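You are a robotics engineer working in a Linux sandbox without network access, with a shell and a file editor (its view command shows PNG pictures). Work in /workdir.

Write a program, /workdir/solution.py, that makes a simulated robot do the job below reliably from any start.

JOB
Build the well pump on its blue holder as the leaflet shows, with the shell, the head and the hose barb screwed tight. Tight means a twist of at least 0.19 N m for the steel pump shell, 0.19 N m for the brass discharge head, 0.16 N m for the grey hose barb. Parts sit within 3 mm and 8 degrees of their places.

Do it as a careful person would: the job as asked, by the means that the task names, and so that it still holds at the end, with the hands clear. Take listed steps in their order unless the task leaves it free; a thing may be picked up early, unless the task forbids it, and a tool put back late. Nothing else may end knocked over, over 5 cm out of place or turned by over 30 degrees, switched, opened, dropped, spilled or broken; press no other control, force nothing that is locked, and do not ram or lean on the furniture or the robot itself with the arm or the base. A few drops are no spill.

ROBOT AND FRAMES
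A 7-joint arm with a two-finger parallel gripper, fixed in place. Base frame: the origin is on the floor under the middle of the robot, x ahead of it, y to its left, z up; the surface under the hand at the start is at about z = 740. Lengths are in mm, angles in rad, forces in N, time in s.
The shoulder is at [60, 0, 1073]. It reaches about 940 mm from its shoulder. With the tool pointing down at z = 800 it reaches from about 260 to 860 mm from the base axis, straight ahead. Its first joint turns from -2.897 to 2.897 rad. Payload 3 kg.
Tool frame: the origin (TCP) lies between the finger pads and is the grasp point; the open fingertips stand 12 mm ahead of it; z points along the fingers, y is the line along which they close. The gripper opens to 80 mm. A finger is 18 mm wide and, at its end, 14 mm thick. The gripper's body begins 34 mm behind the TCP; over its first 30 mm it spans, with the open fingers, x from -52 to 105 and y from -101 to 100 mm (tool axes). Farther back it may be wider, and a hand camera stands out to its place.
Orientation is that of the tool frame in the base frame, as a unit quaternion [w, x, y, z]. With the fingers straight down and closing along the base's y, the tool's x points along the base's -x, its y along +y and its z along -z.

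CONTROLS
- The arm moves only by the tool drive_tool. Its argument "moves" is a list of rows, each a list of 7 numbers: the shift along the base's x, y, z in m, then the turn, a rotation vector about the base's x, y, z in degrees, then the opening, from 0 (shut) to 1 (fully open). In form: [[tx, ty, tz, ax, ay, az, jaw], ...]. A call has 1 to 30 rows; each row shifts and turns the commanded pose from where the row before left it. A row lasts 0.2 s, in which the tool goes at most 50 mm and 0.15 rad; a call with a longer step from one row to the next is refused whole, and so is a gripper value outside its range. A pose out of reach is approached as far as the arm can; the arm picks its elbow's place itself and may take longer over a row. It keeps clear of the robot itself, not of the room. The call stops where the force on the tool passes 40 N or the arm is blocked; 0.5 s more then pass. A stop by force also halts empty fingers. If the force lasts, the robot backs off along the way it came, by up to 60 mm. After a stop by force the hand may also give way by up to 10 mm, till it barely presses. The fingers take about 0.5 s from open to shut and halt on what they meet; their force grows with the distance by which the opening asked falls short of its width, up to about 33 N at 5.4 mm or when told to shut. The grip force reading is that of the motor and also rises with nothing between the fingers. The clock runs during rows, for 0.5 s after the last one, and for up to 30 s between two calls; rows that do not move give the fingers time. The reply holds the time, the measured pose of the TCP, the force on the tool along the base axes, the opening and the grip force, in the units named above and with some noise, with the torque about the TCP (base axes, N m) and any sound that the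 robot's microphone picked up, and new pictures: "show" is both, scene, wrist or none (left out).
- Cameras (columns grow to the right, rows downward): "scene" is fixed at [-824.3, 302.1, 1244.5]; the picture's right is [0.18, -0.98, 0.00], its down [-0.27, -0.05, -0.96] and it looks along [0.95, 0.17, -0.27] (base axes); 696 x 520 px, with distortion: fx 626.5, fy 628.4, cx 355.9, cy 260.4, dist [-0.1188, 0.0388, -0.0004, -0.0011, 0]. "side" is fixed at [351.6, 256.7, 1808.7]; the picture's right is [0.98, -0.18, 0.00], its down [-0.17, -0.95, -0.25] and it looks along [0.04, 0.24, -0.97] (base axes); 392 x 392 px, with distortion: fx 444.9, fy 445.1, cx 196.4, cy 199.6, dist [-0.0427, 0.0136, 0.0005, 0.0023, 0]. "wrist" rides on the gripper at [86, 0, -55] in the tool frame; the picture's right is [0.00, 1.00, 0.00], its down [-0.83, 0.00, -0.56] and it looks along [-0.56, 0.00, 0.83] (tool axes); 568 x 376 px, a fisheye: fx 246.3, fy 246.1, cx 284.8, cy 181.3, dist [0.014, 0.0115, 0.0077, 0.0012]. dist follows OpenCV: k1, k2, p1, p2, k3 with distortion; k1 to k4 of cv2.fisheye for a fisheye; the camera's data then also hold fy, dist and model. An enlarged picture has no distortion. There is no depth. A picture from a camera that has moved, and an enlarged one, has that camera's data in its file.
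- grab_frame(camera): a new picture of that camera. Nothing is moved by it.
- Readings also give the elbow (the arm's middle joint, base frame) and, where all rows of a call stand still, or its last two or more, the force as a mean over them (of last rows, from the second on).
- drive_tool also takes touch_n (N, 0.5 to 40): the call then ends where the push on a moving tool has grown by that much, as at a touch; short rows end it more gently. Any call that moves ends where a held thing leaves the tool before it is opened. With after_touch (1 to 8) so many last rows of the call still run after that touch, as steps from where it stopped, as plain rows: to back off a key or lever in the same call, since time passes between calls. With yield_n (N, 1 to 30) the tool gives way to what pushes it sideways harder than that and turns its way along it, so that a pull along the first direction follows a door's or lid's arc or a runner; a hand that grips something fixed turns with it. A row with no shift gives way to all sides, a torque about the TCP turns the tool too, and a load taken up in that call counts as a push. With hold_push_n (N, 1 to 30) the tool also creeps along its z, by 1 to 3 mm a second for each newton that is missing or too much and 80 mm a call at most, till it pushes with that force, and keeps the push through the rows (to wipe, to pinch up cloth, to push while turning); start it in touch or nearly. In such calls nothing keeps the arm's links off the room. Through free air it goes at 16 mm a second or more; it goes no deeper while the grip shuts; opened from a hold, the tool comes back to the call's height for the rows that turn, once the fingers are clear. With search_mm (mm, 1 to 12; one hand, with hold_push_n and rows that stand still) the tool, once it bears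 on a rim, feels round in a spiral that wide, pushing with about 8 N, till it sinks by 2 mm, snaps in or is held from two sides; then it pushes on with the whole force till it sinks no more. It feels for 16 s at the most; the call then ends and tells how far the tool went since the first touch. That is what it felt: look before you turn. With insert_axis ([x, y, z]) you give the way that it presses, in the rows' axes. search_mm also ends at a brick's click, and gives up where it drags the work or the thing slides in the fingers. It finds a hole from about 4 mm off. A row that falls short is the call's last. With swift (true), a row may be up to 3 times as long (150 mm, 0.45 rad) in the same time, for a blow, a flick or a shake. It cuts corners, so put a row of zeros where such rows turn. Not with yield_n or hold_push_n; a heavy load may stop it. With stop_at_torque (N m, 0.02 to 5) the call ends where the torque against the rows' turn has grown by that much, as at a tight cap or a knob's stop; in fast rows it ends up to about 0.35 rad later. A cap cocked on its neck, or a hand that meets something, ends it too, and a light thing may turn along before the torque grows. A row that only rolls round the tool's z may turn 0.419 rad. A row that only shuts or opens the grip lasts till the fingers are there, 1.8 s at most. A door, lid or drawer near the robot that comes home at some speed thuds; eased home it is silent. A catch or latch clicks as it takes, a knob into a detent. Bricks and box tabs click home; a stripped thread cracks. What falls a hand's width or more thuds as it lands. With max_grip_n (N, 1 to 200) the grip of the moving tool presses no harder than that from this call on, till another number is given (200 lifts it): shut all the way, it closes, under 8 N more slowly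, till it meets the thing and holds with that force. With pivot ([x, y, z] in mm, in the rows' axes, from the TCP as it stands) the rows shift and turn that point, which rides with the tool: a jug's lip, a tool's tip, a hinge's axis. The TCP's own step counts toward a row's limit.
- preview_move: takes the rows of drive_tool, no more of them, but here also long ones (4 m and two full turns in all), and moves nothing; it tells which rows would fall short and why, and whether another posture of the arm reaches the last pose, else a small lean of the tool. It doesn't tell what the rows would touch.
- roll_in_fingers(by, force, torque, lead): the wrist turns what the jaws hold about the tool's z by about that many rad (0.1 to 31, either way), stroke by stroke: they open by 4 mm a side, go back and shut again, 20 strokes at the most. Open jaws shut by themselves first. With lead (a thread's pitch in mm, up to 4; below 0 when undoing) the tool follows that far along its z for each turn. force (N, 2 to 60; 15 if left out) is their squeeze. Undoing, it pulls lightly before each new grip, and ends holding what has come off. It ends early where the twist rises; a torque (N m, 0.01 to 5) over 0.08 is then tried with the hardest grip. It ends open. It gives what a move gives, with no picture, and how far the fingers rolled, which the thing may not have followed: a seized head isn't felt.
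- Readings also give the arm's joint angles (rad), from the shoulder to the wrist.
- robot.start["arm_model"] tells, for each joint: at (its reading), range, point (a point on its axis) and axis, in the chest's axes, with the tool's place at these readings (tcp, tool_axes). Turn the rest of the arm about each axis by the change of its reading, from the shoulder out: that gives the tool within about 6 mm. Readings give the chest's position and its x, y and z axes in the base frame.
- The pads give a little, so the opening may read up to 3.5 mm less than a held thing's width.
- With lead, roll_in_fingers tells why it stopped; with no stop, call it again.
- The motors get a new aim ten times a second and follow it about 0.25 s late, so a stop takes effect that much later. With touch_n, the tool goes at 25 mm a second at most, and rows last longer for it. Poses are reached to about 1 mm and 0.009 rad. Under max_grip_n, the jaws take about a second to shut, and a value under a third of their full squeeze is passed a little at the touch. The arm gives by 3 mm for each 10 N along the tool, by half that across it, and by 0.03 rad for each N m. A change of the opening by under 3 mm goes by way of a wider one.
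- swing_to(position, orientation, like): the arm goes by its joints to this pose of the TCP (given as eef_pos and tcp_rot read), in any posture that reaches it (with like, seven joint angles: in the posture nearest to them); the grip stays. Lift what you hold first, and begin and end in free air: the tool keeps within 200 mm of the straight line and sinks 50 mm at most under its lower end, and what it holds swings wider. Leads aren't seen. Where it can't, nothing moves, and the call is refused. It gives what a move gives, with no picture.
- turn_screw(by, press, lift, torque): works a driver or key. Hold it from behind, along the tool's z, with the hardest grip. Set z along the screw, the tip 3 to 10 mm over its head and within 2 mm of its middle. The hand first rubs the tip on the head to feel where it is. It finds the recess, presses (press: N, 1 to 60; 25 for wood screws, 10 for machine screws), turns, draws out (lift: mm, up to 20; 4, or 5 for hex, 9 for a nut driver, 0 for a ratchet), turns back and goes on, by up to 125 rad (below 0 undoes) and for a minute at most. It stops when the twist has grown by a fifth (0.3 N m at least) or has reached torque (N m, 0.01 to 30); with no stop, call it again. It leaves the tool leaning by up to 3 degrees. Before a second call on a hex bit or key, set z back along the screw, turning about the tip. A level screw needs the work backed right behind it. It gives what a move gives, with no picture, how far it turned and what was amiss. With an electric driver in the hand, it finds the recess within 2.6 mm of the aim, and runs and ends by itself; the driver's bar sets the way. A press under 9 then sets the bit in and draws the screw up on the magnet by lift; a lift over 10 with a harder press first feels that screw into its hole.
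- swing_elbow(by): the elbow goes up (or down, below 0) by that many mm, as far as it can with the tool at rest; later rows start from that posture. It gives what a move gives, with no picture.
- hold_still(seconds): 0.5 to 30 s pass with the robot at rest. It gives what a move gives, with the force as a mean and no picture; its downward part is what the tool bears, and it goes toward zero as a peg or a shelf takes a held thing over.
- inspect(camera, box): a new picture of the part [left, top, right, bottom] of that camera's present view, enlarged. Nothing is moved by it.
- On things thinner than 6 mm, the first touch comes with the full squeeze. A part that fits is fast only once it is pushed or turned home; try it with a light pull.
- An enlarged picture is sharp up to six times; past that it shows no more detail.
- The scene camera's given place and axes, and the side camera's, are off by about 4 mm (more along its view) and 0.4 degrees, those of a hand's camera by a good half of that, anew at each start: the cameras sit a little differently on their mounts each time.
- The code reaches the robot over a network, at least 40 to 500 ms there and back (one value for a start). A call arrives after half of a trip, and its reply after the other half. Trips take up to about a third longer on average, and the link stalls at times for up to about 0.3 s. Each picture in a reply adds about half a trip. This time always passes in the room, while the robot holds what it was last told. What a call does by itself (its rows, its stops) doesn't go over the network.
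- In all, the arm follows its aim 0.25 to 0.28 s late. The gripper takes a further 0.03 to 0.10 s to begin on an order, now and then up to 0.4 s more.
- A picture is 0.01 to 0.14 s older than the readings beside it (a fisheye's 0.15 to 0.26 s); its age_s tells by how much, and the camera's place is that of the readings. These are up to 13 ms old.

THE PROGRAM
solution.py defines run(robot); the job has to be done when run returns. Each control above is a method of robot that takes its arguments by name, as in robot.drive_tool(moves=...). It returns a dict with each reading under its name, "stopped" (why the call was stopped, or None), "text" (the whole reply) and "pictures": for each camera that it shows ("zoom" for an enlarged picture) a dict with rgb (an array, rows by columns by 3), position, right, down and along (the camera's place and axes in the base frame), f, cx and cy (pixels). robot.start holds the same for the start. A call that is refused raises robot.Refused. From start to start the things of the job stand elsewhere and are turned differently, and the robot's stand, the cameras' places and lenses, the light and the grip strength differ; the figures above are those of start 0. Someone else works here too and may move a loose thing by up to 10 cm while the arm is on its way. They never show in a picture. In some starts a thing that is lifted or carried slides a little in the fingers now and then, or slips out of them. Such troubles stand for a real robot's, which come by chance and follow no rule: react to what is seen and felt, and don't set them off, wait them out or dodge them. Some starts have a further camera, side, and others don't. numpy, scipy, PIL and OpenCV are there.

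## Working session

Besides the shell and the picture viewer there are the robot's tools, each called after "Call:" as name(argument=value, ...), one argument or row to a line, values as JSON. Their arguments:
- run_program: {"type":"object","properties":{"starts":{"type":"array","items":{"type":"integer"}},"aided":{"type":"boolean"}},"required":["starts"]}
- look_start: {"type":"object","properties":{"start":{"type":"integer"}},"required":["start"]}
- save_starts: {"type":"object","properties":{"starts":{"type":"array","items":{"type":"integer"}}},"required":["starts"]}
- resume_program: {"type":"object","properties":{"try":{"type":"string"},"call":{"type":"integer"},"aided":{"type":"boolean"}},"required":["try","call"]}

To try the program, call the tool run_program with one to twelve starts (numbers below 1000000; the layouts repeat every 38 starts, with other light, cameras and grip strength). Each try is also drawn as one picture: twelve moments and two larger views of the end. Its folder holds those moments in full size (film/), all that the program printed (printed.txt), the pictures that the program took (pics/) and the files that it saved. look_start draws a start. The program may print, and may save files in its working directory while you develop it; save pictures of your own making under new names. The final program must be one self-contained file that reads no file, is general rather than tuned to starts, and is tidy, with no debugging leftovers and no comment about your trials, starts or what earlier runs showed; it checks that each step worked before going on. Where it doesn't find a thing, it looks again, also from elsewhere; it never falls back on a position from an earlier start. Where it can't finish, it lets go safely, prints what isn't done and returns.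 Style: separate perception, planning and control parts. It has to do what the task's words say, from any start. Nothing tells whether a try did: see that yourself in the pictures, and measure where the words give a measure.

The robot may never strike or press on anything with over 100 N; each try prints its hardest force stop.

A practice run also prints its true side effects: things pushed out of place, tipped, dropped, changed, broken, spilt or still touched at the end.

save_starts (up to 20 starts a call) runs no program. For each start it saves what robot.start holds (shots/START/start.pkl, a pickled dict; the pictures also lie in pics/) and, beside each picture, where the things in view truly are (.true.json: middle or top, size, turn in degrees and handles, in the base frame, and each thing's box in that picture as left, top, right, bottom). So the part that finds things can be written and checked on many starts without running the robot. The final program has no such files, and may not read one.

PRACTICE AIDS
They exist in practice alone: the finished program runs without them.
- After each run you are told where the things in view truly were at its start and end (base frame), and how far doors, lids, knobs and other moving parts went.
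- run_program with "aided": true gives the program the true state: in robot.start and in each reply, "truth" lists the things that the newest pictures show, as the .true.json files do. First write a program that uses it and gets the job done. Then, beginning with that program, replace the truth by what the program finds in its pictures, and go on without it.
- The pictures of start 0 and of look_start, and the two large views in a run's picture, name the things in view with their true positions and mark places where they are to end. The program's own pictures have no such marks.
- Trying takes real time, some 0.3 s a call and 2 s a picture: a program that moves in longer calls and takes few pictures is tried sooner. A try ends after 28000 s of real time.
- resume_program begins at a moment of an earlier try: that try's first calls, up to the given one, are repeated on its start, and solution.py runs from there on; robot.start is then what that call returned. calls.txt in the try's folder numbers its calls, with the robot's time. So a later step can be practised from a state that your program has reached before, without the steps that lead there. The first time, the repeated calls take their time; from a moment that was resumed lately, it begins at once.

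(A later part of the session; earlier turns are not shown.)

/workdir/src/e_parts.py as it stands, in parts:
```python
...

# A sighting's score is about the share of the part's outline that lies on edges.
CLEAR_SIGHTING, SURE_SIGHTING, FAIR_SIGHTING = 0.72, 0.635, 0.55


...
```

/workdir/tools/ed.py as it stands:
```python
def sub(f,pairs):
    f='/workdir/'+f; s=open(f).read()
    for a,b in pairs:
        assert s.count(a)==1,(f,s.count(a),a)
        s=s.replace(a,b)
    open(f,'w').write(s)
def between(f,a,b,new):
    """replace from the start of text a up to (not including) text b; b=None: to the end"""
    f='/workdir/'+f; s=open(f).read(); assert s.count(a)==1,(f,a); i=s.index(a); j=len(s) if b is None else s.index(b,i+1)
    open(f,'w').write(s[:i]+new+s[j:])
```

```bash
cd /workdir && python3 - <<'E'
import sys; sys.path.insert(0,'tools')
from ed import sub
s=open('src/e_parts.py').read()
old='''CLEAR_SIGHTING, SURE_SIGHTING, FAIR_SIGHTING = 0.72, 0.635, 0.55      # scores; below the last, nothing is believed
'''
if old in s:
    sub('src/e_parts.py',[(old,'''# A sighting's score is about the share of the part's outline that lies on edges.
CLEAR_SIGHTING, SURE_SIGHTING, FAIR_SIGHTING = 0.72, 0.635, 0.55
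''')])
E
./mk.sh; awk 'length>120 {print FILENAME":"FNR": "length}' solution.py
echo "--- file access / debug / trial words"; grep -n -i "open(\|pickle\|truth\|debug\|trial\|\bruns\?\b\|practice\|start [0-9]\|TODO\|print(" solution.py
echo "--- unused names"; python3 - <<'E'
import ast,re
src=open('/workdir/solution.py').read(); t=ast.parse(src); names=set()
for n in ast.walk(t):
    if isinstance(n,(ast.FunctionDef,ast.ClassDef)): names.add(n.name)
    if isinstance(n,(ast.Import,ast.ImportFrom)): names|={a.asname or a.name for a in n.names}
for n in t.body:
    if isinstance(n,ast.Assign): names|={x.id for tg in n.targets for x in ast.walk(tg) if isinstance(x,ast.Name)}
print([n for n in sorted(names) if len(re.findall(r'\b'+n+r'\b',src))<2])
for f in ast.walk(t):
    if isinstance(f,ast.FunctionDef):
        st={x.id for x in ast.walk(f) if isinstance(x,ast.Name) and isinstance(x.ctx,ast.Store)}|{a.arg for a in f.args.args}
        ld={x.id for x in ast.walk(f) if isinstance(x,ast.Name) and isinstance(x.ctx,ast.Load)}
        u=st-ld-{'_','self'}
        if u: print(f.name,u)
E
OMP_NUM_THREADS=1 timeout 300 python3 tools/mock.py 7 20 2>&1 | tail -3; sed -n '/^    def twist_held/,$p' solution.py
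```

```text
2103 solution.py
--- file access / debug / trial words
417:    """For each curve point, how surely an edge runs through it: 0 to 1."""
685:        """For each spot, how well the edges run along a rim that is centred over it."""
1573:        """Runs one of the robot's controls and counts on from where the tool then is."""
2085:                print(f"Setback: {setback}.")
2097:def run(robot):
2103:    print("Not done: " + ", ".join(map(str, left)) if left else "The pump is built and screwed tight.")
--- unused names
['__matmul__', '__str__']
leaflet_outline {'eye'}
7 12s 307 OK sc43 di43 di43 im15 di43 im43 PARK he30 ba30 
20 15s 302 OK sc43 di43 di43 di43 im43 PARK ba30 
    def twist_held(self, limit):
        """Grips hard and turns by small steps; tells the twist that the part bore, up to the limit."""
        arm = self.arm
        arm.drive(arm.aim, pause=2)
        idle, twist = arm.reading["torque"][2], 0.0
        arm.set_jaws(0)
        for _ in range(40):
            arm.move(Pose(arm.aim.p, turn(-0.004 * UP) @ arm.aim.R), pause=2)
            twist = arm.reading["torque"][2] - idle
            if twist >= limit:
                break
        return twist

    def roll(self, step, by, torque):
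        """Rolls the step's part along its thread, and tells whether the twist rose."""
        way = 1 if by > 0 else -1
        reply = self.arm.call("roll_in_fingers", by=by, force=20, torque=torque, lead=way * THREAD_PITCH)
        self.arm.jaw = self.arm.opening
        self.rolled[step] += way * abs(reply["fingers rolled"])
        return bool(reply["stopped"])

    def screw_tight(self, step):
        """Screws down the part that rests on its thread, until it bears more than the twist asked for.

        A part that gets tight too soon sits askew on its thread, and is undone again.
        """
        arm, opening = self.arm, WRENCH_GRIPS[step.kind].width + JAW_PLAY
        visit = self.plan.wrench(step, arm.joints)
        if visit is None:
            raise Setback(f"the hand cannot get over the {step.kind}")
        arm.set_jaws(opening, max_grip_n=200)
        self.travel(visit)
        arm.move(visit.pose, step=8, touch_n=8)
        arm.settle(visit.pose)
        tight = False
        for _ in range(5):
            if not tight and self.roll(step, 31, ROLL_MARGIN * step.twist):
                tight = self.twist_held(PROOF_MARGIN * step.twist) >= PROOF_MARGIN * step.twist
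                arm.set_jaws(opening)
        askew = tight and self.rolled[step] < 0.6 * THREAD_ANGLE
        if askew:
            self.roll(step, -self.rolled[step] - 1, 3 * step.twist)
            self.rolled[step] = 0.0
            arm.set_jaws(opening)
        arm.move(arm.aim.at_height(visit.above.p[2]))
        if askew or not tight:
            raise Setback(f"the {step.kind} " + ("gets tight before it is down" if askew else "does not get tight"))

    def free_hand(self):
        """Lifts the hand clear and stands what it holds on the bench; what jams on the pump is left there."""
        arm = self.arm
        clear = arm.aim.at_height(max(arm.aim.p[2], self.plan.clear_height(arm.pose, self.held)))
        if self.held:
            jammed = not arm.drive(clear, step=10, touch_n=20) and self.plan.on_pump((arm.pose @ self.held.pose).p)
            if jammed or not self.held.grip.holds(arm.opening):
                self.held = None
        if self.held:
            return self.put_down()
        arm.set_jaws(arm.jaw or arm.opening + RELEASE_PLAY)
        arm.drive(clear, step=20)

    def recover(self, step):
        """Frees the hand and finds the parts afresh, also the step's part if it is on the pump."""
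        world = self.world
        self.free_hand()
        self.survey()
        if step in world.built or step.kind not in world.missing():
            return
        height = self.height_on_pump(step, max(step.rest, step.gate - 4))
        if height is not None:
            world.parts = [part for part in world.parts if part.sure or part.kind != step.kind]
            if height < step.rest + SEAT_PLAY:
                world.built.append(step)
            else:
                world.parts.append(Part(step.kind, world.holder.shifted(height * UP)))

    def carry_out(self, step):
        """Does what is left of a step, and checks that its part is in its place."""
        if step not in self.world.built:
            self.rearrange(self.world.tipped)
            if step is STEPS[0] or step.kind == "shell":
                self.rearrange(lambda: self.plan.soon_out_of_reach(self.arm.joints))
            self.fetch(step)
            released = self.put_on(step)
            height = self.height_on_pump(step, released, from_here=released < step.rest + 3)
            if height is None or height > step.rest + SEAT_PLAY:
                self.world.built.remove(step)
                raise Setback(f"the {step.kind} does not show in its place on the pump")
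        if step.twist:
            self.screw_tight(step)

    def persist(self, action, recover):
        """Tries an action until it works, and tells whether it did."""
        for attempt in range(ATTEMPTS):
            try:
                if attempt:
                    recover()
                action()
                return True
            except Setback as setback:
                print(f"Setback: {setback}.")
        return False

    def withdraw(self):
        """Leaves the hand empty and clear of the work."""
        arm = self.arm
        if not self.persist(self.free_hand, lambda: None) and self.held:
            arm.drive(arm.aim.at_height(BENCH_Z), step=5, touch_n=4)
            arm.set_jaws(arm.opening + JAW_PLAY)
        arm.drive(arm.aim.shifted(80 * UP))


def run(robot):
    builder, left = Builder(robot), list(STEPS)
    if builder.persist(builder.explore, lambda: None):
        while left and builder.persist(lambda: builder.carry_out(left[0]), lambda: builder.recover(left[0])):
            left.pop(0)
        builder.withdraw()
    print("Not done: " + ", ".join(map(str, left)) if left else "The pump is built and screwed tight.")
```

```bash
cd /workdir && cp solution.py /tmp/solution_final.py && md5sum solution.py && ls runs | grep -c "start50[0-9][0-9]"
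```

```text
5c2287529c97d420668f953294668421  solution.py
0
```

Call:
run_program(
  starts=[5000,5003,5006,5009,5012,5015],
)

```text
start 5000: the program ran to its end; ended at 977 s after 515 calls; force stops 0; side effects: none; picture: runs/041_start5000/film.png
truly, at the start (base frame, mm): intake screen middle [653.0, 66.0, 751.0], turned 101.0 degrees; cream impeller middle [531.0, 132.0, 750.0], turned -108.0 degrees; black diffuser middle [323.0, 436.0, 752.0], turned 131.0 degrees; cream impeller middle [334.0, 278.0, 750.0], turned -69.0 degrees; black diffuser middle [455.0, 318.0, 752.0], turned -141.0 degrees; cream impeller middle [546.0, 230.0, 750.0], turned -160.0 degrees; black diffuser middle [513.0, 546.0, 752.0], turned -3.0 degrees; cream impeller middle [557.0, 477.0, 750.0], turned 173.0 degrees; black diffuser middle [683.0, 429.0, 752.0], turned 50.0 degrees; green top bearing middle [780.0, 123.0, 750.0], turned 147.0 degrees; orange check poppet middle [637.0, -36.0, 752.0], turned 137.0 degrees; steel pump shell middle [909.0, 247.0, 794.0], turned 142.0 degrees; brass discharge head middle [711.0, 241.0, 762.0], turned 58.0 degrees; grey hose barb middle [493.0, 436.0, 762.0], turned -27.0 degrees
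truly, at the end (base frame, mm): intake screen middle [568.0, 335.0, 789.0], turned 122.0 degrees; cream impeller middle [568.0, 335.0, 825.0], turned -105.0 degrees; black diffuser middle [568.0, 334.0, 822.0], turned 86.0 degrees; cream impeller middle [568.0, 335.0, 885.0], turned -107.0 degrees; black diffuser middle [568.0, 335.0, 842.0], turned -141.0 degrees; cream impeller middle [568.0, 334.0, 865.0], turned -166.0 degrees; black diffuser middle [567.0, 335.0, 862.0], turned -33.0 degrees; cream impeller middle [568.0, 335.0, 845.0], turned 135.0 degrees; black diffuser middle [568.0, 335.0, 882.0], turned 50.0 degrees; green top bearing middle [568.0, 334.0, 900.0], turned 180.0 degrees; orange check poppet middle [568.0, 335.0, 947.0], turned 167.0 degrees; steel pump shell middle [568.0, 334.0, 855.0], turned 127.0 degrees; brass discharge head middle [568.0, 334.0, 923.0], turned 53.0 degrees; grey hose barb middle [568.0, 334.0, 958.0], turned -36.0 degrees; well pump leaflet middle [798.0, 544.0, 873.0], turned -46.0 degrees
Setback: the fingers closed to 0.3 mm on the bearing.
The pump is built and screwed tight.

start 5003: the program ran to its end; ended at 903 s after 486 calls; force stops 0; side effects: none; picture: runs/041_start5003/film.png
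truly, at the start (base frame, mm): intake screen middle [481.0, 435.0, 751.0], turned -100.0 degrees; cream impeller middle [74.0, 560.0, 750.0], turned 0.0 degrees; black diffuser middle [133.0, 352.0, 752.0], turned 28.0 degrees; cream impeller middle [289.0, 425.0, 750.0], turned 139.0 degrees; black diffuser middle [38.0, 766.0, 752.0], turned -178.0 degrees; cream impeller middle [385.0, 352.0, 750.0], turned 148.0 degrees; black diffuser middle [149.0, 646.0, 752.0], turned 78.0 degrees; cream impeller middle [383.0, 636.0, 750.0], turned -177.0 degrees; black diffuser middle [217.0, 410.0, 752.0], turned -73.0 degrees; green top bearing middle [465.0, 588.0, 750.0], turned 18.0 degrees; orange check poppet middle [11.0, 460.0, 752.0], turned 6.0 degrees; steel pump shell middle [474.0, 675.0, 794.0], turned 34.0 degrees; brass discharge head middle [266.0, 690.0, 762.0], turned 100.0 degrees; grey hose barb middle [566.0, 549.0, 762.0], turned -127.0 degrees
truly, at the end (base frame, mm): intake screen middle [265.0, 538.0, 789.0], turned -70.0 degrees; cream impeller middle [265.0, 538.0, 825.0], turned 0.0 degrees; black diffuser middle [265.0, 538.0, 822.0], turned -17.0 degrees; cream impeller middle [265.0, 538.0, 865.0], turned 119.0 degrees; black diffuser middle [265.0, 538.0, 882.0], turned 116.0 degrees; cream impeller middle [265.0, 538.0, 845.0], turned -180.0 degrees; black diffuser middle [265.0, 539.0, 862.0], turned 62.0 degrees; cream impeller middle [265.0, 538.0, 885.0], turned -180.0 degrees; black diffuser middle [265.0, 539.0, 842.0], turned -58.0 degrees; green top bearing middle [265.0, 538.0, 900.0], turned 26.0 degrees; orange check poppet middle [265.0, 538.0, 947.0], turned -28.0 degrees; steel pump shell middle [265.0, 538.0, 855.0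], turned 50.0 degrees; brass discharge head middle [265.0, 538.0, 923.0], turned 98.0 degrees; grey hose barb middle [265.0, 538.0, 958.0], turned -115.0 degrees; well pump leaflet middle [338.0, 854.0, 873.0], turned 6.0 degrees
Setback: something has been moved near the diffuser.
The pump is built and screwed tight.

start 5006: the program ran to its end; ended at 956 s after 526 calls; force stops 0; side effects: none; picture: runs/041_start5006/film.png
truly, at the start (base frame, mm): intake screen middle [554.0, 488.0, 751.0], turned -25.0 degrees; cream impeller middle [135.0, 334.0, 750.0], turned 103.0 degrees; black diffuser middle [154.0, 663.0, 752.0], turned -83.0 degrees; cream impeller middle [295.0, 680.0, 750.0], turned -159.0 degrees; black diffuser middle [215.0, 579.0, 752.0], turned -13.0 degrees; cream impeller middle [482.0, 466.0, 750.0], turned 2.0 degrees; black diffuser middle [127.0, 565.0, 752.0], turned 94.0 degrees; cream impeller middle [379.0, 616.0, 750.0], turned -173.0 degrees; black diffuser middle [254.0, 407.0, 752.0], turned 42.0 degrees; green top bearing middle [489.0, 596.0, 750.0], turned 166.0 degrees; orange check poppet middle [319.0, 371.0, 752.0], turned -99.0 degrees; steel pump shell middle [464.0, 676.0, 794.0], turned -168.0 degrees; brass discharge head middle [398.0, 456.0, 762.0], turned -28.0 degrees; grey hose barb middle [663.0, 355.0, 762.0], turned -132.0 degrees
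truly, at the end (base frame, mm): intake screen middle [315.0, 538.0, 789.0], turned 10.0 degrees; cream impeller middle [315.0, 538.0, 865.0], turned 120.0 degrees; black diffuser middle [315.0, 538.0, 862.0], turned -112.0 degrees; cream impeller middle [315.0, 538.0, 845.0], turned -176.0 degrees; black diffuser middle [315.0, 538.0, 882.0], turned -28.0 degrees; cream impeller middle [315.0, 538.0, 825.0], turned -1.0 degrees; black diffuser middle [315.0, 538.0, 822.0], turned 80.0 degrees; cream impeller middle [315.0, 538.0, 885.0], turned -179.0 degrees; black diffuser middle [315.0, 538.0, 842.0], turned 62.0 degrees; green top bearing middle [315.0, 538.0, 900.0], turned 179.0 degrees; orange check poppet middle [315.0, 538.0, 947.0], turned -85.0 degrees; steel pump shell middle [315.0, 538.0, 855.0], turned -168.0 degrees; brass discharge head middle [315.0, 538.0, 923.0], turned -16.0 degrees; grey hose barb middle [315.0, 538.0, 957.0], turned -101.0 degrees; well pump leaflet middle [402.0, 855.0, 873.0], turned -6.0 degrees
Setback: the hand did not get to its aim (stopped in row 3: the held thing left the tool; the commanded pose is now the measured one).
The pump is built and screwed tight.

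start 5009: the program ran to its end; ended at 1007 s after 499 calls; force stops 0; side effects: none; picture: runs/041_start5009/film.png
truly, at the start (base frame, mm): intake screen middle [543.0, 461.0, 751.0], turned -6.0 degrees; cream impeller middle [131.0, 477.0, 750.0], turned -59.0 degrees; black diffuser middle [297.0, 532.0, 752.0], turned -163.0 degrees; cream impeller middle [413.0, 549.0, 750.0], turned 135.0 degrees; black diffuser middle [129.0, 741.0, 752.0], turned 143.0 degrees; cream impeller middle [96.0, 665.0, 750.0], turned 22.0 degrees; black diffuser middle [36.0, 478.0, 752.0], turned 134.0 degrees; cream impeller middle [24.0, 684.0, 750.0], turned 40.0 degrees; black diffuser middle [207.0, 488.0, 752.0], turned 20.0 degrees; green top bearing middle [554.0, 646.0, 750.0], turned -135.0 degrees; orange check poppet middle [249.0, 704.0, 752.0], turned -42.0 degrees; steel pump shell middle [473.0, 743.0, 794.0], turned 54.0 degrees; brass discharge head middle [469.0, 450.0, 762.0], turned -12.0 degrees; grey hose barb middle [202.0, 759.0, 762.0], turned 161.0 degrees
truly, at the end (base frame, mm): intake screen middle [265.0, 638.0, 789.0], turned 31.0 degrees; cream impeller middle [265.0, 638.0, 884.0], turned -58.0 degrees; black diffuser middle [265.0, 638.0, 882.0], turned -163.0 degrees; cream impeller middle [265.0, 638.0, 865.0], turned 123.0 degrees; black diffuser middle [264.0, 638.0, 842.0], turned 128.0 degrees; cream impeller middle [265.0, 638.0, 845.0], turned 0.0 degrees; black diffuser middle [265.0, 638.0, 822.0], turned 164.0 degrees; cream impeller middle [265.0, 638.0, 825.0], turned 61.0 degrees; black diffuser middle [264.0, 638.0, 862.0], turned 50.0 degrees; green top bearing middle [265.0, 638.0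, 900.0], turned -135.0 degrees; orange check poppet middle [265.0, 638.0, 947.0], turned -73.0 degrees; steel pump shell middle [265.0, 638.0, 855.0], turned 54.0 degrees; brass discharge head middle [265.0, 638.0, 923.0], turned 11.0 degrees; grey hose barb middle [265.0, 638.0, 958.0], turned 168.0 degrees; well pump leaflet middle [224.0, 962.0, 873.0], turned -2.0 degrees
The pump is built and screwed tight.

start 5012: the program ran to its end; ended at 824 s after 445 calls; force stops 0; side effects: none; picture: runs/041_start5012/film.png
truly, at the start (base frame, mm): intake screen middle [437.0, 100.0, 751.0], turned 137.0 degrees; cream impeller middle [621.0, 386.0, 750.0], turned 123.0 degrees; black diffuser middle [478.0, 302.0, 752.0], turned -8.0 degrees; cream impeller middle [341.0, 104.0, 750.0], turned 13.0 degrees; black diffuser middle [325.0, 294.0, 752.0], turned -51.0 degrees; cream impeller middle [703.0, 290.0, 750.0], turned -21.0 degrees; black diffuser middle [354.0, 195.0, 752.0], turned 15.0 degrees; cream impeller middle [502.0, 413.0, 750.0], turned 38.0 degrees; black diffuser middle [381.0, 348.0, 752.0], turned -49.0 degrees; green top bearing middle [521.0, 74.0, 750.0], turned 108.0 degrees; orange check poppet middle [802.0, 209.0, 752.0], turned 119.0 degrees; steel pump shell middle [770.0, 44.0, 794.0], turned -1.0 degrees; brass discharge head middle [546.0, -17.0, 762.0], turned -62.0 degrees; grey hose barb middle [389.0, 41.0, 762.0], turned 26.0 degrees; yellow gasket carton middle [247.0, 460.0, 749.0], turned 39.0 degrees; green lubricant tin middle [313.0, 526.0, 749.0], turned -37.0 degrees
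truly, at the end (base frame, mm): intake screen middle [568.0, 194.0, 789.0], turned 143.0 degrees; cream impeller middle [568.0, 193.0, 865.0], turned 134.0 degrees; black diffuser middle [568.0, 193.0, 822.0], turned -24.0 degrees; cream impeller middle [568.0, 193.0, 885.0], turned 15.0 degrees; black diffuser middle [568.0, 193.0, 882.0], turned -81.0 degrees; cream impeller middle [568.0, 193.0, 845.0], turned -44.0 degrees; black diffuser middle [568.0, 193.0, 842.0], turned 30.0 degrees; cream impeller middle [568.0, 193.0, 825.0], turned 15.0 degrees; black diffuser middle [568.0, 193.0, 862.0], turned -93.0 degrees; green top bearing middle [568.0, 193.0, 900.0], turned 122.0 degrees; orange check poppet middle [568.0, 193.0, 947.0], turned 109.0 degrees; steel pump shell middle [568.0, 193.0, 855.0], turned 14.0 degrees; brass discharge head middle [568.0, 193.0, 923.0], turned -37.0 degrees; grey hose barb middle [568.0, 193.0, 957.0], turned 30.0 degrees; well pump leaflet middle [862.0, 371.0, 873.0], turned -42.0 degrees
The pump is built and screwed tight.

start 5015: the program ran to its end; ended at 1070 s after 570 calls; force stops 0; side effects: none; picture: runs/041_start5015/film.png
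truly, at the start (base frame, mm): intake screen middle [372.0, 613.0, 751.0], turned 179.0 degrees; cream impeller middle [217.0, 326.0, 750.0], turned 75.0 degrees; black diffuser middle [168.0, 447.0, 752.0], turned 102.0 degrees; cream impeller middle [429.0, 427.0, 750.0], turned -138.0 degrees; black diffuser middle [60.0, 611.0, 752.0], turned -176.0 degrees; cream impeller middle [174.0, 526.0, 750.0], turned 132.0 degrees; black diffuser middle [146.0, 347.0, 752.0], turned 175.0 degrees; cream impeller middle [36.0, 458.0, 750.0], turned -1.0 degrees; black diffuser middle [34.0, 523.0, 752.0], turned 94.0 degrees; green top bearing middle [537.0, 299.0, 750.0], turned 154.0 degrees; orange check poppet middle [480.0, 521.0, 752.0], turned 108.0 degrees; steel pump shell middle [162.0, 636.0, 794.0], turned -149.0 degrees; brass discharge head middle [554.0, 538.0, 762.0], turned -63.0 degrees; grey hose barb middle [387.0, 366.0, 762.0], turned 3.0 degrees
truly, at the end (base frame, mm): intake screen middle [265.0, 488.0, 789.0], turned -168.0 degrees; cream impeller middle [265.0, 488.0, 865.0], turned 60.0 degrees; black diffuser middle [265.0, 488.0, 862.0], turned 102.0 degrees; cream impeller middle [265.0, 488.0, 845.0], turned -117.0 degrees; black diffuser middle [265.0, 488.0, 882.0], turned 155.0 degrees; cream impeller middle [265.0, 488.0, 885.0], turned -176.0 degrees; black diffuser middle [265.0, 488.0, 842.0], turned -170.0 degrees; cream impeller middle [265.0, 488.0, 825.0], turned 0.0 degrees; black diffuser middle [265.0, 488.0, 822.0], turned 64.0 degrees; green top bearing middle [265.0, 488.0, 900.0], turned -176.0 degrees; orange check poppet middle [265.0, 488.0, 947.0], turned 109.0 degrees; steel pump shell middle [265.0, 488.0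, 855.0], turned -164.0 degrees; brass discharge head middle [265.0, 488.0, 923.0], turned -52.0 degrees; grey hose barb middle [265.0, 488.0, 958.0], turned 24.0 degrees; well pump leaflet middle [218.0, 807.0, 873.0], turned 7.0 degrees
Setback: the arm was stopped in a swing.
Setback: the hand did not get to its aim (stopped in row 3: the held thing left the tool; the commanded pose is now the measured one).
The pump is built and screwed tight.
```

```bash
cd /workdir && md5sum solution.py && cat runs/041_start5015/printed.txt && ls runs/041_start5015 && python3 - <<'E'
import re
for s in (5015,5006,5000,5003):
    ls=[l.split() for l in open(f'/workdir/runs/041_start{s}/calls.txt') if l[0].isdigit()]
    g=[i for i,l in enumerate(ls) if l[3]=='grab_frame']
    firsts=[i for k,i in enumerate(g) if k==0 or i-g[k-1]>15]
    print(s,[(ls[i][0],ls[i][1]) for i in firsts])
    if s==5015:
        for i in firsts[1:]:
            print('  ',' | '.join(' '.join((l[0],l[1],l[3][:5])) for l in ls[i-16:i+1]))
E
ls runs/041_start5015/pics | head -150 | tr '\n' ' '
```

```text
5c2287529c97d420668f953294668421  solution.py
Setback: the arm was stopped in a swing.
Setback: the hand did not get to its aim (stopped in row 3: the held thing left the tool; the commanded pose is now the measured one).
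The pump is built and screwed tight.
calls.txt
film
film.png
pics
printed.txt
solution.py
5015 [('7', '11.2'), ('389', '657.6'), ('427', '714.7')]
   373 637.3 inspe | 374 638.5 drive | 375 641.0 drive | 376 642.0 drive | 377 642.9 drive | 378 643.9 drive | 379 644.8 drive | 380 646.1 drive | 381 647.6 drive | 382 648.7 swing | 383 649.8 drive | 384 651.1 drive | 385 652.0 drive | 386 653.6 drive | 387 656.5 swing | 388 657.4 drive | 389 657.6 grab_
   411 691.2 swing | 412 692.2 drive | 413 696.3 drive | 414 696.5 inspe | 415 697.8 drive | 416 700.4 drive | 417 701.3 drive | 418 702.2 drive | 419 703.6 drive | 420 705.9 drive | 421 706.8 drive | 422 708.2 drive | 423 709.1 drive | 424 710.6 drive | 425 713.5 swing | 426 714.5 drive | 427 714.7 grab_
5006 [('7', '9.8'), ('226', '321.3')]
5000 [('7', '9.8'), ('311', '465.1')]
5003 [('7', '11.8'), ('211', '301.1')]
000_scene.json 000_scene.png 000_side.json 000_side.png 000_wrist.json 000_wrist.png 004_zoom.json 004_zoom.png 008_wrist.json 008_wrist.png 009_zoom.json 009_zoom.png 011_zoom.json 011_zoom.png 012_zoom.json 012_zoom.png 013_zoom.json 013_zoom.png 014_zoom.json 014_zoom.png 015_zoom.json 015_zoom.png 018_wrist.json 018_wrist.png 019_zoom.json 019_zoom.png 021_zoom.json 021_zoom.png 022_zoom.json 022_zoom.png 023_zoom.json 023_zoom.png 027_wrist.json 027_wrist.png 028_zoom.json 028_zoom.png 029_zoom.json 029_zoom.png 030_zoom.json 030_zoom.png 031_zoom.json 031_zoom.png 037_zoom.json 037_zoom.png 040_zoom.json 040_zoom.png 044_zoom.json 044_zoom.png 047_zoom.json 047_zoom.png 048_zoom.json 048_zoom.png 055_zoom.json 055_zoom.png 066_zoom.json 066_zoom.png 087_zoom.json 087_zoom.png 091_zoom.json 091_zoom.png 096_zoom.json 096_zoom.png 098_zoom.json 098_zoom.png 110_zoom.json 110_zoom.png 123_zoom.json 123_zoom.png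 128_zoom.json 128_zoom.png 130_zoom.json 130_zoom.png 142_zoom.json 142_zoom.png 154_zoom.json 154_zoom.png 158_zoom.json 158_zoom.png 161_zoom.json 161_zoom.png 169_zoom.json 169_zoom.png 180_zoom.json 180_zoom.png 185_zoom.json 185_zoom.png 187_zoom.json 187_zoom.png 199_zoom.json 199_zoom.png 214_zoom.json 214_zoom.png 219_zoom.json 219_zoom.png 221_zoom.json 221_zoom.png 232_zoom.json 232_zoom.png 246_zoom.json 246_zoom.png 250_zoom.json 250_zoom.png 252_zoom.json 252_zoom.png 261_zoom.json 261_zoom.png 275_zoom.json 275_zoom.png 279_zoom.json 279_zoom.png 281_zoom.json 281_zoom.png 292_zoom.json 292_zoom.png 301_zoom.json 301_zoom.png 305_zoom.json 305_zoom.png 307_zoom.json 307_zoom.png 316_zoom.json 316_zoom.png 329_zoom.json 329_zoom.png 333_zoom.json 333_zoom.png 336_zoom.json 336_zoom.png 344_zoom.json 344_zoom.png 358_zoom.json 358_zoom.png 362_zoom.json 362_zoom.png 364_zoom.json 364_zoom.png 376_zoom.json 376_zoom.png 387_zoom.json 387_zoom.png 414_zoom.json 414_zoom.png 416_zoom.json 416_zoom.png 432_wrist.json 432_wrist.png 433_zoom.json 433_zoom.png 434_zoom.json 434_zoom.png 
```

View /workdir/runs/041_start5015/film.png

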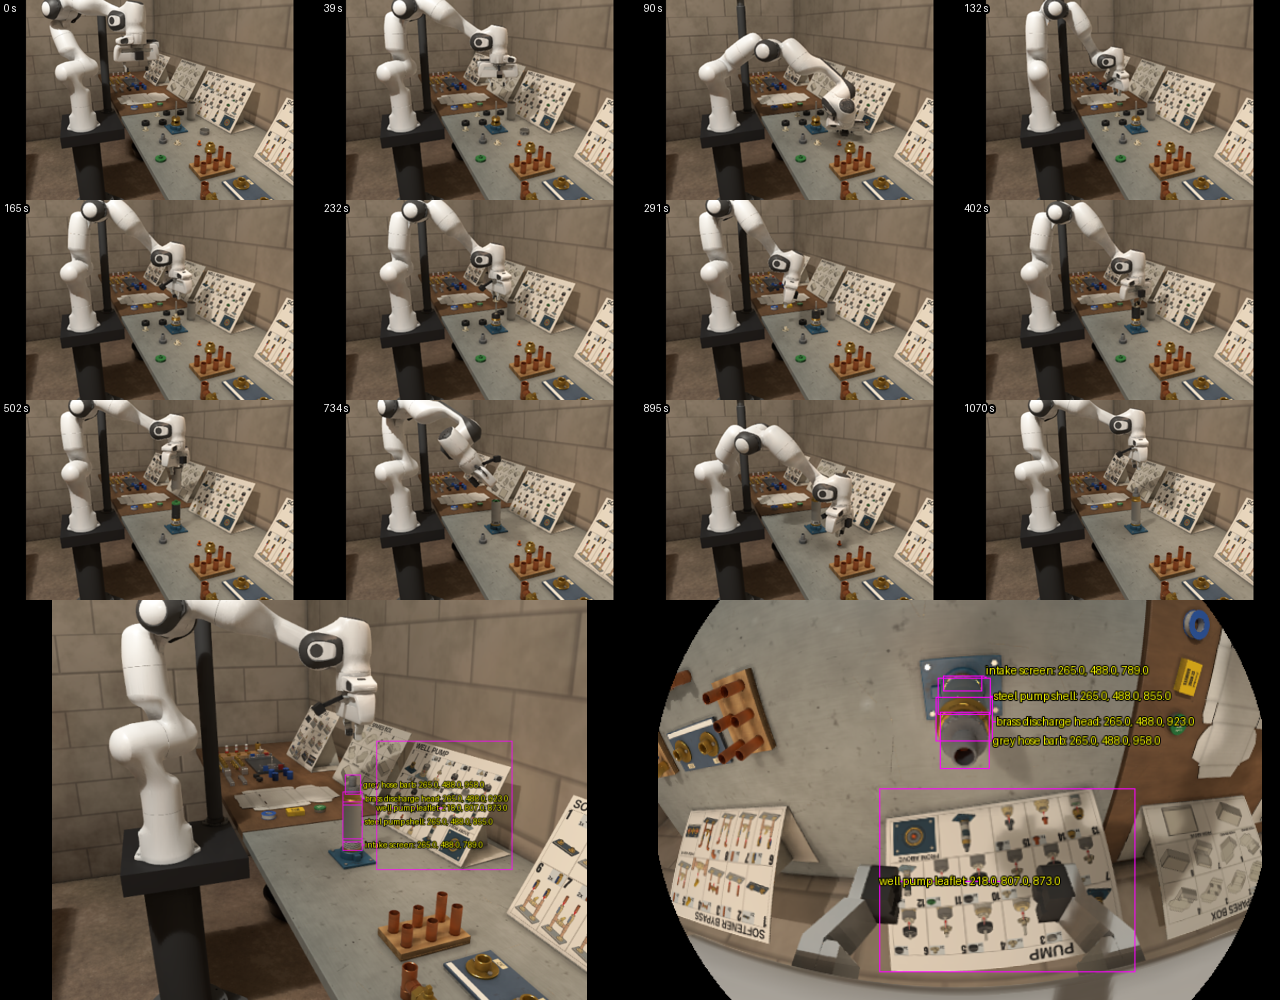

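Call:
run_program(
  starts=[5018,5021,5024,5027,5030,5033],
)

```text
start 5018: the program ran to its end; ended at 980 s after 474 calls; force stops 0; side effects: none; picture: runs/042_start5018/film.png
truly, at the start (base frame, mm): intake screen middle [331.0, 607.0, 751.0], turned -119.0 degrees; cream impeller middle [169.0, 343.0, 750.0], turned -76.0 degrees; black diffuser middle [226.0, 427.0, 752.0], turned -142.0 degrees; cream impeller middle [134.0, 467.0, 750.0], turned 148.0 degrees; black diffuser middle [-18.0, 408.0, 752.0], turned 109.0 degrees; cream impeller middle [167.0, 689.0, 750.0], turned 88.0 degrees; black diffuser middle [88.0, 558.0, 752.0], turned -12.0 degrees; cream impeller middle [260.0, 643.0, 750.0], turned 176.0 degrees; black diffuser middle [49.0, 630.0, 752.0], turned 0.0 degrees; green top bearing middle [477.0, 357.0, 750.0], turned -3.0 degrees; orange check poppet middle [101.0, 410.0, 752.0], turned 76.0 degrees; steel pump shell middle [487.0, 737.0, 794.0], turned 47.0 degrees; brass discharge head middle [324.0, 394.0, 762.0], turned 54.0 degrees; grey hose barb middle [350.0, 475.0, 762.0], turned 151.0 degrees; blue tape reel middle [-200.0, 403.0, 748.0], turned 0.0 degrees; yellow gasket carton middle [-200.0, 500.0, 749.0], turned 84.0 degrees
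truly, at the end (base frame, mm): intake screen middle [215.0, 538.0, 789.0], turned -102.0 degrees; cream impeller middle [215.0, 538.0, 885.0], turned -62.0 degrees; black diffuser middle [215.0, 538.0, 842.0], turned -127.0 degrees; cream impeller middle [215.0, 538.0, 825.0], turned 120.0 degrees; black diffuser middle [215.0, 538.0, 822.0], turned 64.0 degrees; cream impeller middle [215.0, 538.0, 845.0], turned 60.0 degrees; black diffuser middle [215.0, 539.0, 862.0], turned -27.0 degrees; cream impeller middle [215.0, 538.0, 865.0], turned 176.0 degrees; black diffuser middle [215.0, 538.0, 882.0], turned -15.0 degrees; green top bearing middle [215.0, 538.0, 900.0], turned 27.0 degrees; orange check poppet middle [215.0, 538.0, 947.0], turned 55.0 degrees; steel pump shell middle [215.0, 538.0, 855.0], turned 17.0 degrees; brass discharge head middle [215.0, 538.0, 923.0], turned 63.0 degrees; grey hose barb middle [215.0, 538.0, 958.0], turned 152.0 degrees; well pump leaflet middle [220.0, 823.0, 873.0], turned -1.0 degrees
The pump is built and screwed tight.

start 5021: the program ran to its end; ended at 872 s after 470 calls; force stops 0; side effects: none; picture: runs/042_start5021/film.png
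truly, at the start (base frame, mm): intake screen middle [844.0, 97.0, 751.0], turned -26.0 degrees; cream impeller middle [306.0, 182.0, 750.0], turned 136.0 degrees; black diffuser middle [506.0, -15.0, 752.0], turned 108.0 degrees; cream impeller middle [635.0, 249.0, 750.0], turned -98.0 degrees; black diffuser middle [602.0, 349.0, 752.0], turned -113.0 degrees; cream impeller middle [429.0, 164.0, 750.0], turned 107.0 degrees; black diffuser middle [486.0, 215.0, 752.0], turned 24.0 degrees; cream impeller middle [524.0, 446.0, 750.0], turned 8.0 degrees; black diffuser middle [452.0, 329.0, 752.0], turned 67.0 degrees; green top bearing middle [736.0, -108.0, 750.0], turned 68.0 degrees; orange check poppet middle [724.0, 32.0, 752.0], turned -117.0 degrees; steel pump shell middle [629.0, -48.0, 794.0], turned -173.0 degrees; brass discharge head middle [483.0, 101.0, 762.0], turned -141.0 degrees; grey hose barb middle [523.0, 285.0, 762.0], turned 134.0 degrees; yellow gasket carton middle [283.0, 424.0, 749.0], turned 39.0 degrees; blue tape reel middle [214.0, 356.0, 748.0], turned -45.0 degrees
truly, at the end (base frame, mm): intake screen middle [603.0, 158.0, 789.0], turned 13.0 degrees; cream impeller middle [603.0, 158.0, 885.0], turned 138.0 degrees; black diffuser middle [603.0, 158.0, 822.0], turned 107.0 degrees; cream impeller middle [603.0, 158.0, 845.0], turned -105.0 degrees; black diffuser middle [603.0, 157.0, 862.0], turned -143.0 degrees; cream impeller middle [603.0, 158.0, 865.0], turned 74.0 degrees; black diffuser middle [603.0, 158.0, 882.0], turned 9.0 degrees; cream impeller middle [603.0, 158.0, 825.0], turned 14.0 degrees; black diffuser middle [604.0, 158.0, 842.0], turned 52.0 degrees; green top bearing middle [603.0, 158.0,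 900.0], turned 99.0 degrees; orange check poppet middle [603.0, 157.0, 947.0], turned -132.0 degrees; steel pump shell middle [603.0, 158.0, 855.0], turned -156.0 degrees; brass discharge head middle [603.0, 158.0, 923.0], turned -139.0 degrees; grey hose barb middle [603.0, 158.0, 958.0], turned 125.0 degrees; well pump leaflet middle [905.0, 294.0, 873.0], turned -46.0 degrees
The pump is built and screwed tight.

start 5024: the program ran to its end; ended at 964 s after 456 calls; force stops 0; side effects: none; picture: runs/042_start5024/film.png
truly, at the start (base frame, mm): intake screen middle [530.0, -47.0, 751.0], turned 143.0 degrees; cream impeller middle [634.0, -48.0, 750.0], turned -29.0 degrees; black diffuser middle [343.0, 110.0, 752.0], turned 145.0 degrees; cream impeller middle [419.0, 56.0, 750.0], turned 116.0 degrees; black diffuser middle [447.0, 159.0, 752.0], turned 56.0 degrees; cream impeller middle [561.0, 294.0, 750.0], turned -52.0 degrees; black diffuser middle [436.0, 275.0, 752.0], turned -120.0 degrees; cream impeller middle [495.0, 81.0, 750.0], turned 168.0 degrees; black diffuser middle [733.0, 222.0, 752.0], turned -142.0 degrees; green top bearing middle [742.0, -148.0, 750.0], turned 141.0 degrees; orange check poppet middle [580.0, 213.0, 752.0], turned 12.0 degrees; steel pump shell middle [724.0, 21.0, 794.0], turned -61.0 degrees; brass discharge head middle [871.0, -13.0, 762.0], turned 157.0 degrees; grey hose barb middle [674.0, -114.0, 762.0], turned 14.0 degrees
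truly, at the end (base frame, mm): intake screen middle [639.0, 123.0, 789.0], turned 156.0 degrees; cream impeller middle [638.0, 123.0, 865.0], turned 14.0 degrees; black diffuser middle [639.0, 123.0, 862.0], turned -170.0 degrees; cream impeller middle [639.0, 123.0, 885.0], turned 135.0 degrees; black diffuser middle [639.0, 123.0, 842.0], turned 71.0 degrees; cream impeller middle [638.0, 122.0, 825.0], turned -45.0 degrees; black diffuser middle [639.0, 123.0, 822.0], turned -164.0 degrees; cream impeller middle [638.0, 123.0, 845.0], turned -166.0 degrees; black diffuser middle [639.0, 123.0, 882.0], turned -142.0 degrees; green top bearing middle [638.0, 123.0, 900.0], turned 171.0 degrees; orange check poppet middle [639.0, 123.0, 947.0], turned -3.0 degrees; steel pump shell middle [638.0, 123.0, 855.0], turned -41.0 degrees; brass discharge head middle [638.0, 123.0, 923.0], turned 162.0 degrees; grey hose barb middle [638.0, 123.0, 958.0], turned 33.0 degrees; well pump leaflet middle [903.0, 344.0, 873.0], turned -46.0 degrees
The pump is built and screwed tight.

start 5027: the program ran to its end; ended at 1228 s after 629 calls; force stops 0; side effects: none; picture: runs/042_start5027/film.png
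truly, at the start (base frame, mm): intake screen middle [377.0, 575.0, 751.0], turned 65.0 degrees; cream impeller middle [168.0, 793.0, 750.0], turned -35.0 degrees; black diffuser middle [-81.0, 527.0, 752.0], turned 125.0 degrees; cream impeller middle [8.0, 629.0, 750.0], turned -70.0 degrees; black diffuser middle [240.0, 499.0, 752.0], turned -82.0 degrees; cream impeller middle [123.0, 455.0, 750.0], turned 33.0 degrees; black diffuser middle [66.0, 542.0, 752.0], turned -106.0 degrees; cream impeller middle [56.0, 742.0, 750.0], turned -149.0 degrees; black diffuser middle [-76.0, 735.0, 752.0], turned -135.0 degrees; green top bearing middle [314.0, 762.0, 750.0], turned 42.0 degrees; orange check poppet middle [280.0, 613.0, 752.0], turned -131.0 degrees; steel pump shell middle [480.0, 769.0, 794.0], turned 92.0 degrees; brass discharge head middle [465.0, 680.0, 762.0], turned 34.0 degrees; grey hose barb middle [391.0, 487.0, 762.0], turned 43.0 degrees
truly, at the end (base frame, mm): intake screen middle [166.0, 638.0, 789.0], turned 101.0 degrees; cream impeller middle [165.0, 638.0, 885.0], turned -62.0 degrees; black diffuser middle [165.0, 638.0, 882.0], turned 101.0 degrees; cream impeller middle [165.0, 638.0, 865.0], turned -63.0 degrees; black diffuser middle [166.0, 638.0, 862.0], turned -82.0 degrees; cream impeller middle [165.0, 638.0, 845.0], turned 61.0 degrees; black diffuser middle [166.0, 638.0, 842.0], turned -109.0 degrees; cream impeller middle [165.0, 638.0, 825.0], turned -180.0 degrees; black diffuser middle [165.0, 638.0, 822.0], turned -166.0 degrees; green top bearing middle [165.0, 638.0, 900.0], turned 28.0 degrees; orange check poppet middle [165.0, 638.0, 947.0], turned -138.0 degrees; steel pump shell middle [165.0, 638.0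, 855.0], turned 108.0 degrees; brass discharge head middle [165.0, 638.0, 923.0], turned 56.0 degrees; grey hose barb middle [165.0, 638.0, 957.0], turned 68.0 degrees; well pump leaflet middle [106.0, 949.0, 873.0], turned -1.0 degrees
Setback: the hand did not get to its aim (stopped in row 3: the held thing left the tool; the commanded pose is now the measured one).
Setback: something has been moved near the impeller.
Setback: something has been moved near the bearing.
The pump is built and screwed tight.

start 5030: the program ran to its end; ended at 998 s after 498 calls; force stops 0; side effects: none; picture: runs/042_start5030/film.png
truly, at the start (base frame, mm): intake screen middle [477.0, 366.0, 751.0], turned -158.0 degrees; cream impeller middle [86.0, 534.0, 750.0], turned 158.0 degrees; black diffuser middle [307.0, 327.0, 752.0], turned 121.0 degrees; cream impeller middle [182.0, 359.0, 750.0], turned 37.0 degrees; black diffuser middle [192.0, 626.0, 752.0], turned 179.0 degrees; cream impeller middle [293.0, 433.0, 750.0], turned 98.0 degrees; black diffuser middle [105.0, 418.0, 752.0], turned 22.0 degrees; cream impeller middle [278.0, 656.0, 750.0], turned -24.0 degrees; black diffuser middle [40.0, 695.0, 752.0], turned -159.0 degrees; green top bearing middle [531.0, 546.0, 750.0], turned 85.0 degrees; orange check poppet middle [174.0, 474.0, 752.0], turned 117.0 degrees; steel pump shell middle [456.0, 662.0, 794.0], turned 40.0 degrees; brass discharge head middle [444.0, 572.0, 762.0], turned 99.0 degrees; grey hose barb middle [433.0, 444.0, 762.0], turned 100.0 degrees; short copper riser middle [658.0, 462.0, 772.0], turned 0.0 degrees
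truly, at the end (base frame, mm): intake screen middle [265.0, 537.0, 789.0], turned -143.0 degrees; cream impeller middle [265.0, 538.0, 825.0], turned -180.0 degrees; black diffuser middle [265.0, 538.0, 822.0], turned 122.0 degrees; cream impeller middle [265.0, 538.0, 885.0], turned 61.0 degrees; black diffuser middle [264.0, 538.0, 862.0], turned 149.0 degrees; cream impeller middle [265.0, 538.0, 845.0], turned 119.0 degrees; black diffuser middle [265.0, 538.0, 842.0], turned 7.0 degrees; cream impeller middle [265.0, 538.0, 865.0], turned -2.0 degrees; black diffuser middle [265.0, 538.0, 882.0], turned 171.0 degrees; green top bearing middle [265.0, 538.0, 900.0], turned 102.0 degrees; orange check poppet middle [265.0, 538.0, 947.0], turned 99.0 degrees; steel pump shell middle [265.0, 538.0, 855.0], turned 56.0 degrees; brass discharge head middle [265.0, 538.0, 923.0], turned 111.0 degrees; grey hose barb middle [265.0, 538.0, 958.0], turned 117.0 degrees; well pump leaflet middle [328.0, 837.0, 873.0], turned -3.0 degrees
The pump is built and screwed tight.

start 5033: the program ran to its end; ended at 929 s after 430 calls; force stops 0; side effects: none; picture: runs/042_start5033/film.png
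truly, at the start (base frame, mm): intake screen middle [817.0, 119.0, 751.0], turned 12.0 degrees; cream impeller middle [492.0, 23.0, 750.0], turned 104.0 degrees; black diffuser middle [267.0, 227.0, 752.0], turned -81.0 degrees; cream impeller middle [600.0, 215.0, 750.0], turned 61.0 degrees; black diffuser middle [385.0, 381.0, 752.0], turned 168.0 degrees; cream impeller middle [647.0, 302.0, 750.0], turned 123.0 degrees; black diffuser middle [235.0, 344.0, 752.0], turned 109.0 degrees; cream impeller middle [359.0, 185.0, 750.0], turned -97.0 degrees; black diffuser middle [487.0, 466.0, 752.0], turned 78.0 degrees; green top bearing middle [456.0, 143.0, 750.0], turned -178.0 degrees; orange check poppet middle [733.0, 245.0, 752.0], turned 102.0 degrees; steel pump shell middle [581.0, 391.0, 794.0], turned 84.0 degrees; brass discharge head middle [609.0, 87.0, 762.0], turned 166.0 degrees; grey hose barb middle [580.0, -28.0, 762.0], turned -49.0 degrees
truly, at the end (base frame, mm): intake screen middle [497.0, 263.0, 789.0], turned 11.0 degrees; cream impeller middle [497.0, 264.0, 825.0], turned 135.0 degrees; black diffuser middle [498.0, 264.0, 862.0], turned -67.0 degrees; cream impeller middle [497.0, 264.0, 865.0], turned 16.0 degrees; black diffuser middle [498.0, 263.0, 842.0], turned 153.0 degrees; cream impeller middle [497.0, 264.0, 845.0], turned 135.0 degrees; black diffuser middle [497.0, 264.0, 882.0], turned 79.0 degrees; cream impeller middle [497.0, 264.0, 885.0], turned -104.0 degrees; black diffuser middle [497.0, 264.0, 822.0], turned 62.0 degrees; green top bearing middle [497.0, 264.0, 900.0], turned -163.0 degrees; orange check poppet middle [497.0, 264.0, 947.0], turned 113.0 degrees; steel pump shell middle [497.0, 264.0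, 855.0], turned 84.0 degrees; brass discharge head middle [497.0, 264.0, 923.0], turned 177.0 degrees; grey hose barb middle [497.0, 264.0, 958.0], turned -18.0 degrees; well pump leaflet middle [684.0, 538.0, 873.0], turned -49.0 degrees
The pump is built and screwed tight.
```

```bash
cd /workdir && md5sum solution.py /tmp/solution_final.py && printf 'def run(robot):\n    print(robot.start["text"][:900])\n    print(robot.start["stopped"], robot.start["opening"])\n' > solution.py
```

```text
5c2287529c97d420668f953294668421  solution.py
5c2287529c97d420668f953294668421  /tmp/solution_final.py
```

Call:
resume_program(
  try="041_start5015",
  call=382,
)

```text
start 5015: the program ran to its end; ended at 649 s after 0 calls; force stops 0; side effects: none; picture: runs/043_start5015/film.png
truly, at the start (base frame, mm): intake screen middle [372.0, 613.0, 751.0], turned 179.0 degrees; cream impeller middle [217.0, 326.0, 750.0], turned 75.0 degrees; black diffuser middle [168.0, 447.0, 752.0], turned 102.0 degrees; cream impeller middle [429.0, 427.0, 750.0], turned -138.0 degrees; black diffuser middle [60.0, 611.0, 752.0], turned -176.0 degrees; cream impeller middle [174.0, 526.0, 750.0], turned 132.0 degrees; black diffuser middle [146.0, 347.0, 752.0], turned 175.0 degrees; cream impeller middle [36.0, 458.0, 750.0], turned -1.0 degrees; black diffuser middle [34.0, 523.0, 752.0], turned 94.0 degrees; green top bearing middle [537.0, 299.0, 750.0], turned 154.0 degrees; orange check poppet middle [480.0, 521.0, 752.0], turned 108.0 degrees; steel pump shell middle [162.0, 636.0, 794.0], turned -149.0 degrees; brass discharge head middle [554.0, 538.0, 762.0], turned -63.0 degrees; grey hose barb middle [387.0, 366.0, 762.0], turned 3.0 degrees
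truly, at the end (base frame, mm): intake screen middle [265.0, 488.0, 789.0], turned -168.0 degrees; cream impeller middle [265.0, 488.0, 865.0], turned 60.0 degrees; black diffuser middle [265.0, 488.0, 862.0], turned 102.0 degrees; cream impeller middle [265.0, 488.0, 845.0], turned -117.0 degrees; black diffuser middle [265.0, 488.0, 882.0], turned 155.0 degrees; cream impeller middle [265.0, 488.0, 885.0], turned -176.0 degrees; black diffuser middle [265.0, 488.0, 842.0], turned -170.0 degrees; cream impeller middle [265.0, 488.0, 825.0], turned 0.0 degrees; black diffuser middle [265.0, 488.0, 822.0], turned 64.0 degrees; green top bearing middle [265.0, 488.0, 900.0], turned -176.0 degrees; orange check poppet middle [480.0, 521.0, 752.0], turned 108.0 degrees; steel pump shell middle [265.0, 488.0, 855.0], turned -160.0 degrees; brass discharge head middle [553.0, 540.0, 762.0], turned -64.0 degrees; grey hose barb middle [387.0, 366.0, 762.0], turned 3.0 degrees; long copper riser middle [658.0, 524.0, 782.0], turned 0.0 degrees; short copper riser middle [658.0, 468.0, 772.0], turned 0.0 degrees
t: 648.7
eef_pos: [553.1, 538.4, 900.4]
tcp_rot: [0.0, -0.13, 0.992, 0.0]
ft_force: [0.6, -0.2, -0.9]
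torque: [0.0, 0.01, -0.02]
opening: 0.1
finger_force: 19.3
joint angles: [0.803, 0.749, 0.035, 1.401, -0.028, 0.993, 0.583]
elbow: [248.8, 199.2, 1246.8]
chest position: [0.0, 0.0, 1072.9]
chest axes: [[1.0, 0.0, 0.0], [0.0, 1.0, 0.0], [0.0, 0.0, 1.0]]
stopped: the held thing left the tool; the commanded pose is now the measured one
the held thing left the tool; the commanded pose is now the measured one 0.1
```

```bash
cd /workdir && cp /tmp/solution_final.py solution.py && md5sum solution.py runs/042_start5033/solution.py runs/041_start5000/solution.py && python3 - <<'E'
from PIL import Image
import glob
fs=sorted(glob.glob('/workdir/runs/04[12]_start*/film.png'))
W,H=420,300
im=Image.new('RGB',(W*4,H*3))
for i,f in enumerate(fs):
    im.paste(Image.open(f).crop((52,600,588,1000)).resize((W,H)),((i%4)*W,(i//4)*H))
im.save('/tmp/ends.png'); print(len(fs))
E
cat runs/04[12]_start*/printed.txt | cut -c1-110 | sort | uniq -c
```

```text
5c2287529c97d420668f953294668421  solution.py
5c2287529c97d420668f953294668421  runs/042_start5033/solution.py
5c2287529c97d420668f953294668421  runs/041_start5000/solution.py
12
      1 Setback: something has been moved near the bearing.
      1 Setback: something has been moved near the diffuser.
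      1 Setback: something has been moved near the impeller.
      1 Setback: the arm was stopped in a swing.
      1 Setback: the fingers closed to 0.3 mm on the bearing.
      3 Setback: the hand did not get to its aim (stopped in row 3: the held thing left the tool; the commanded pose i
     12 The pump is built and screwed tight.
```

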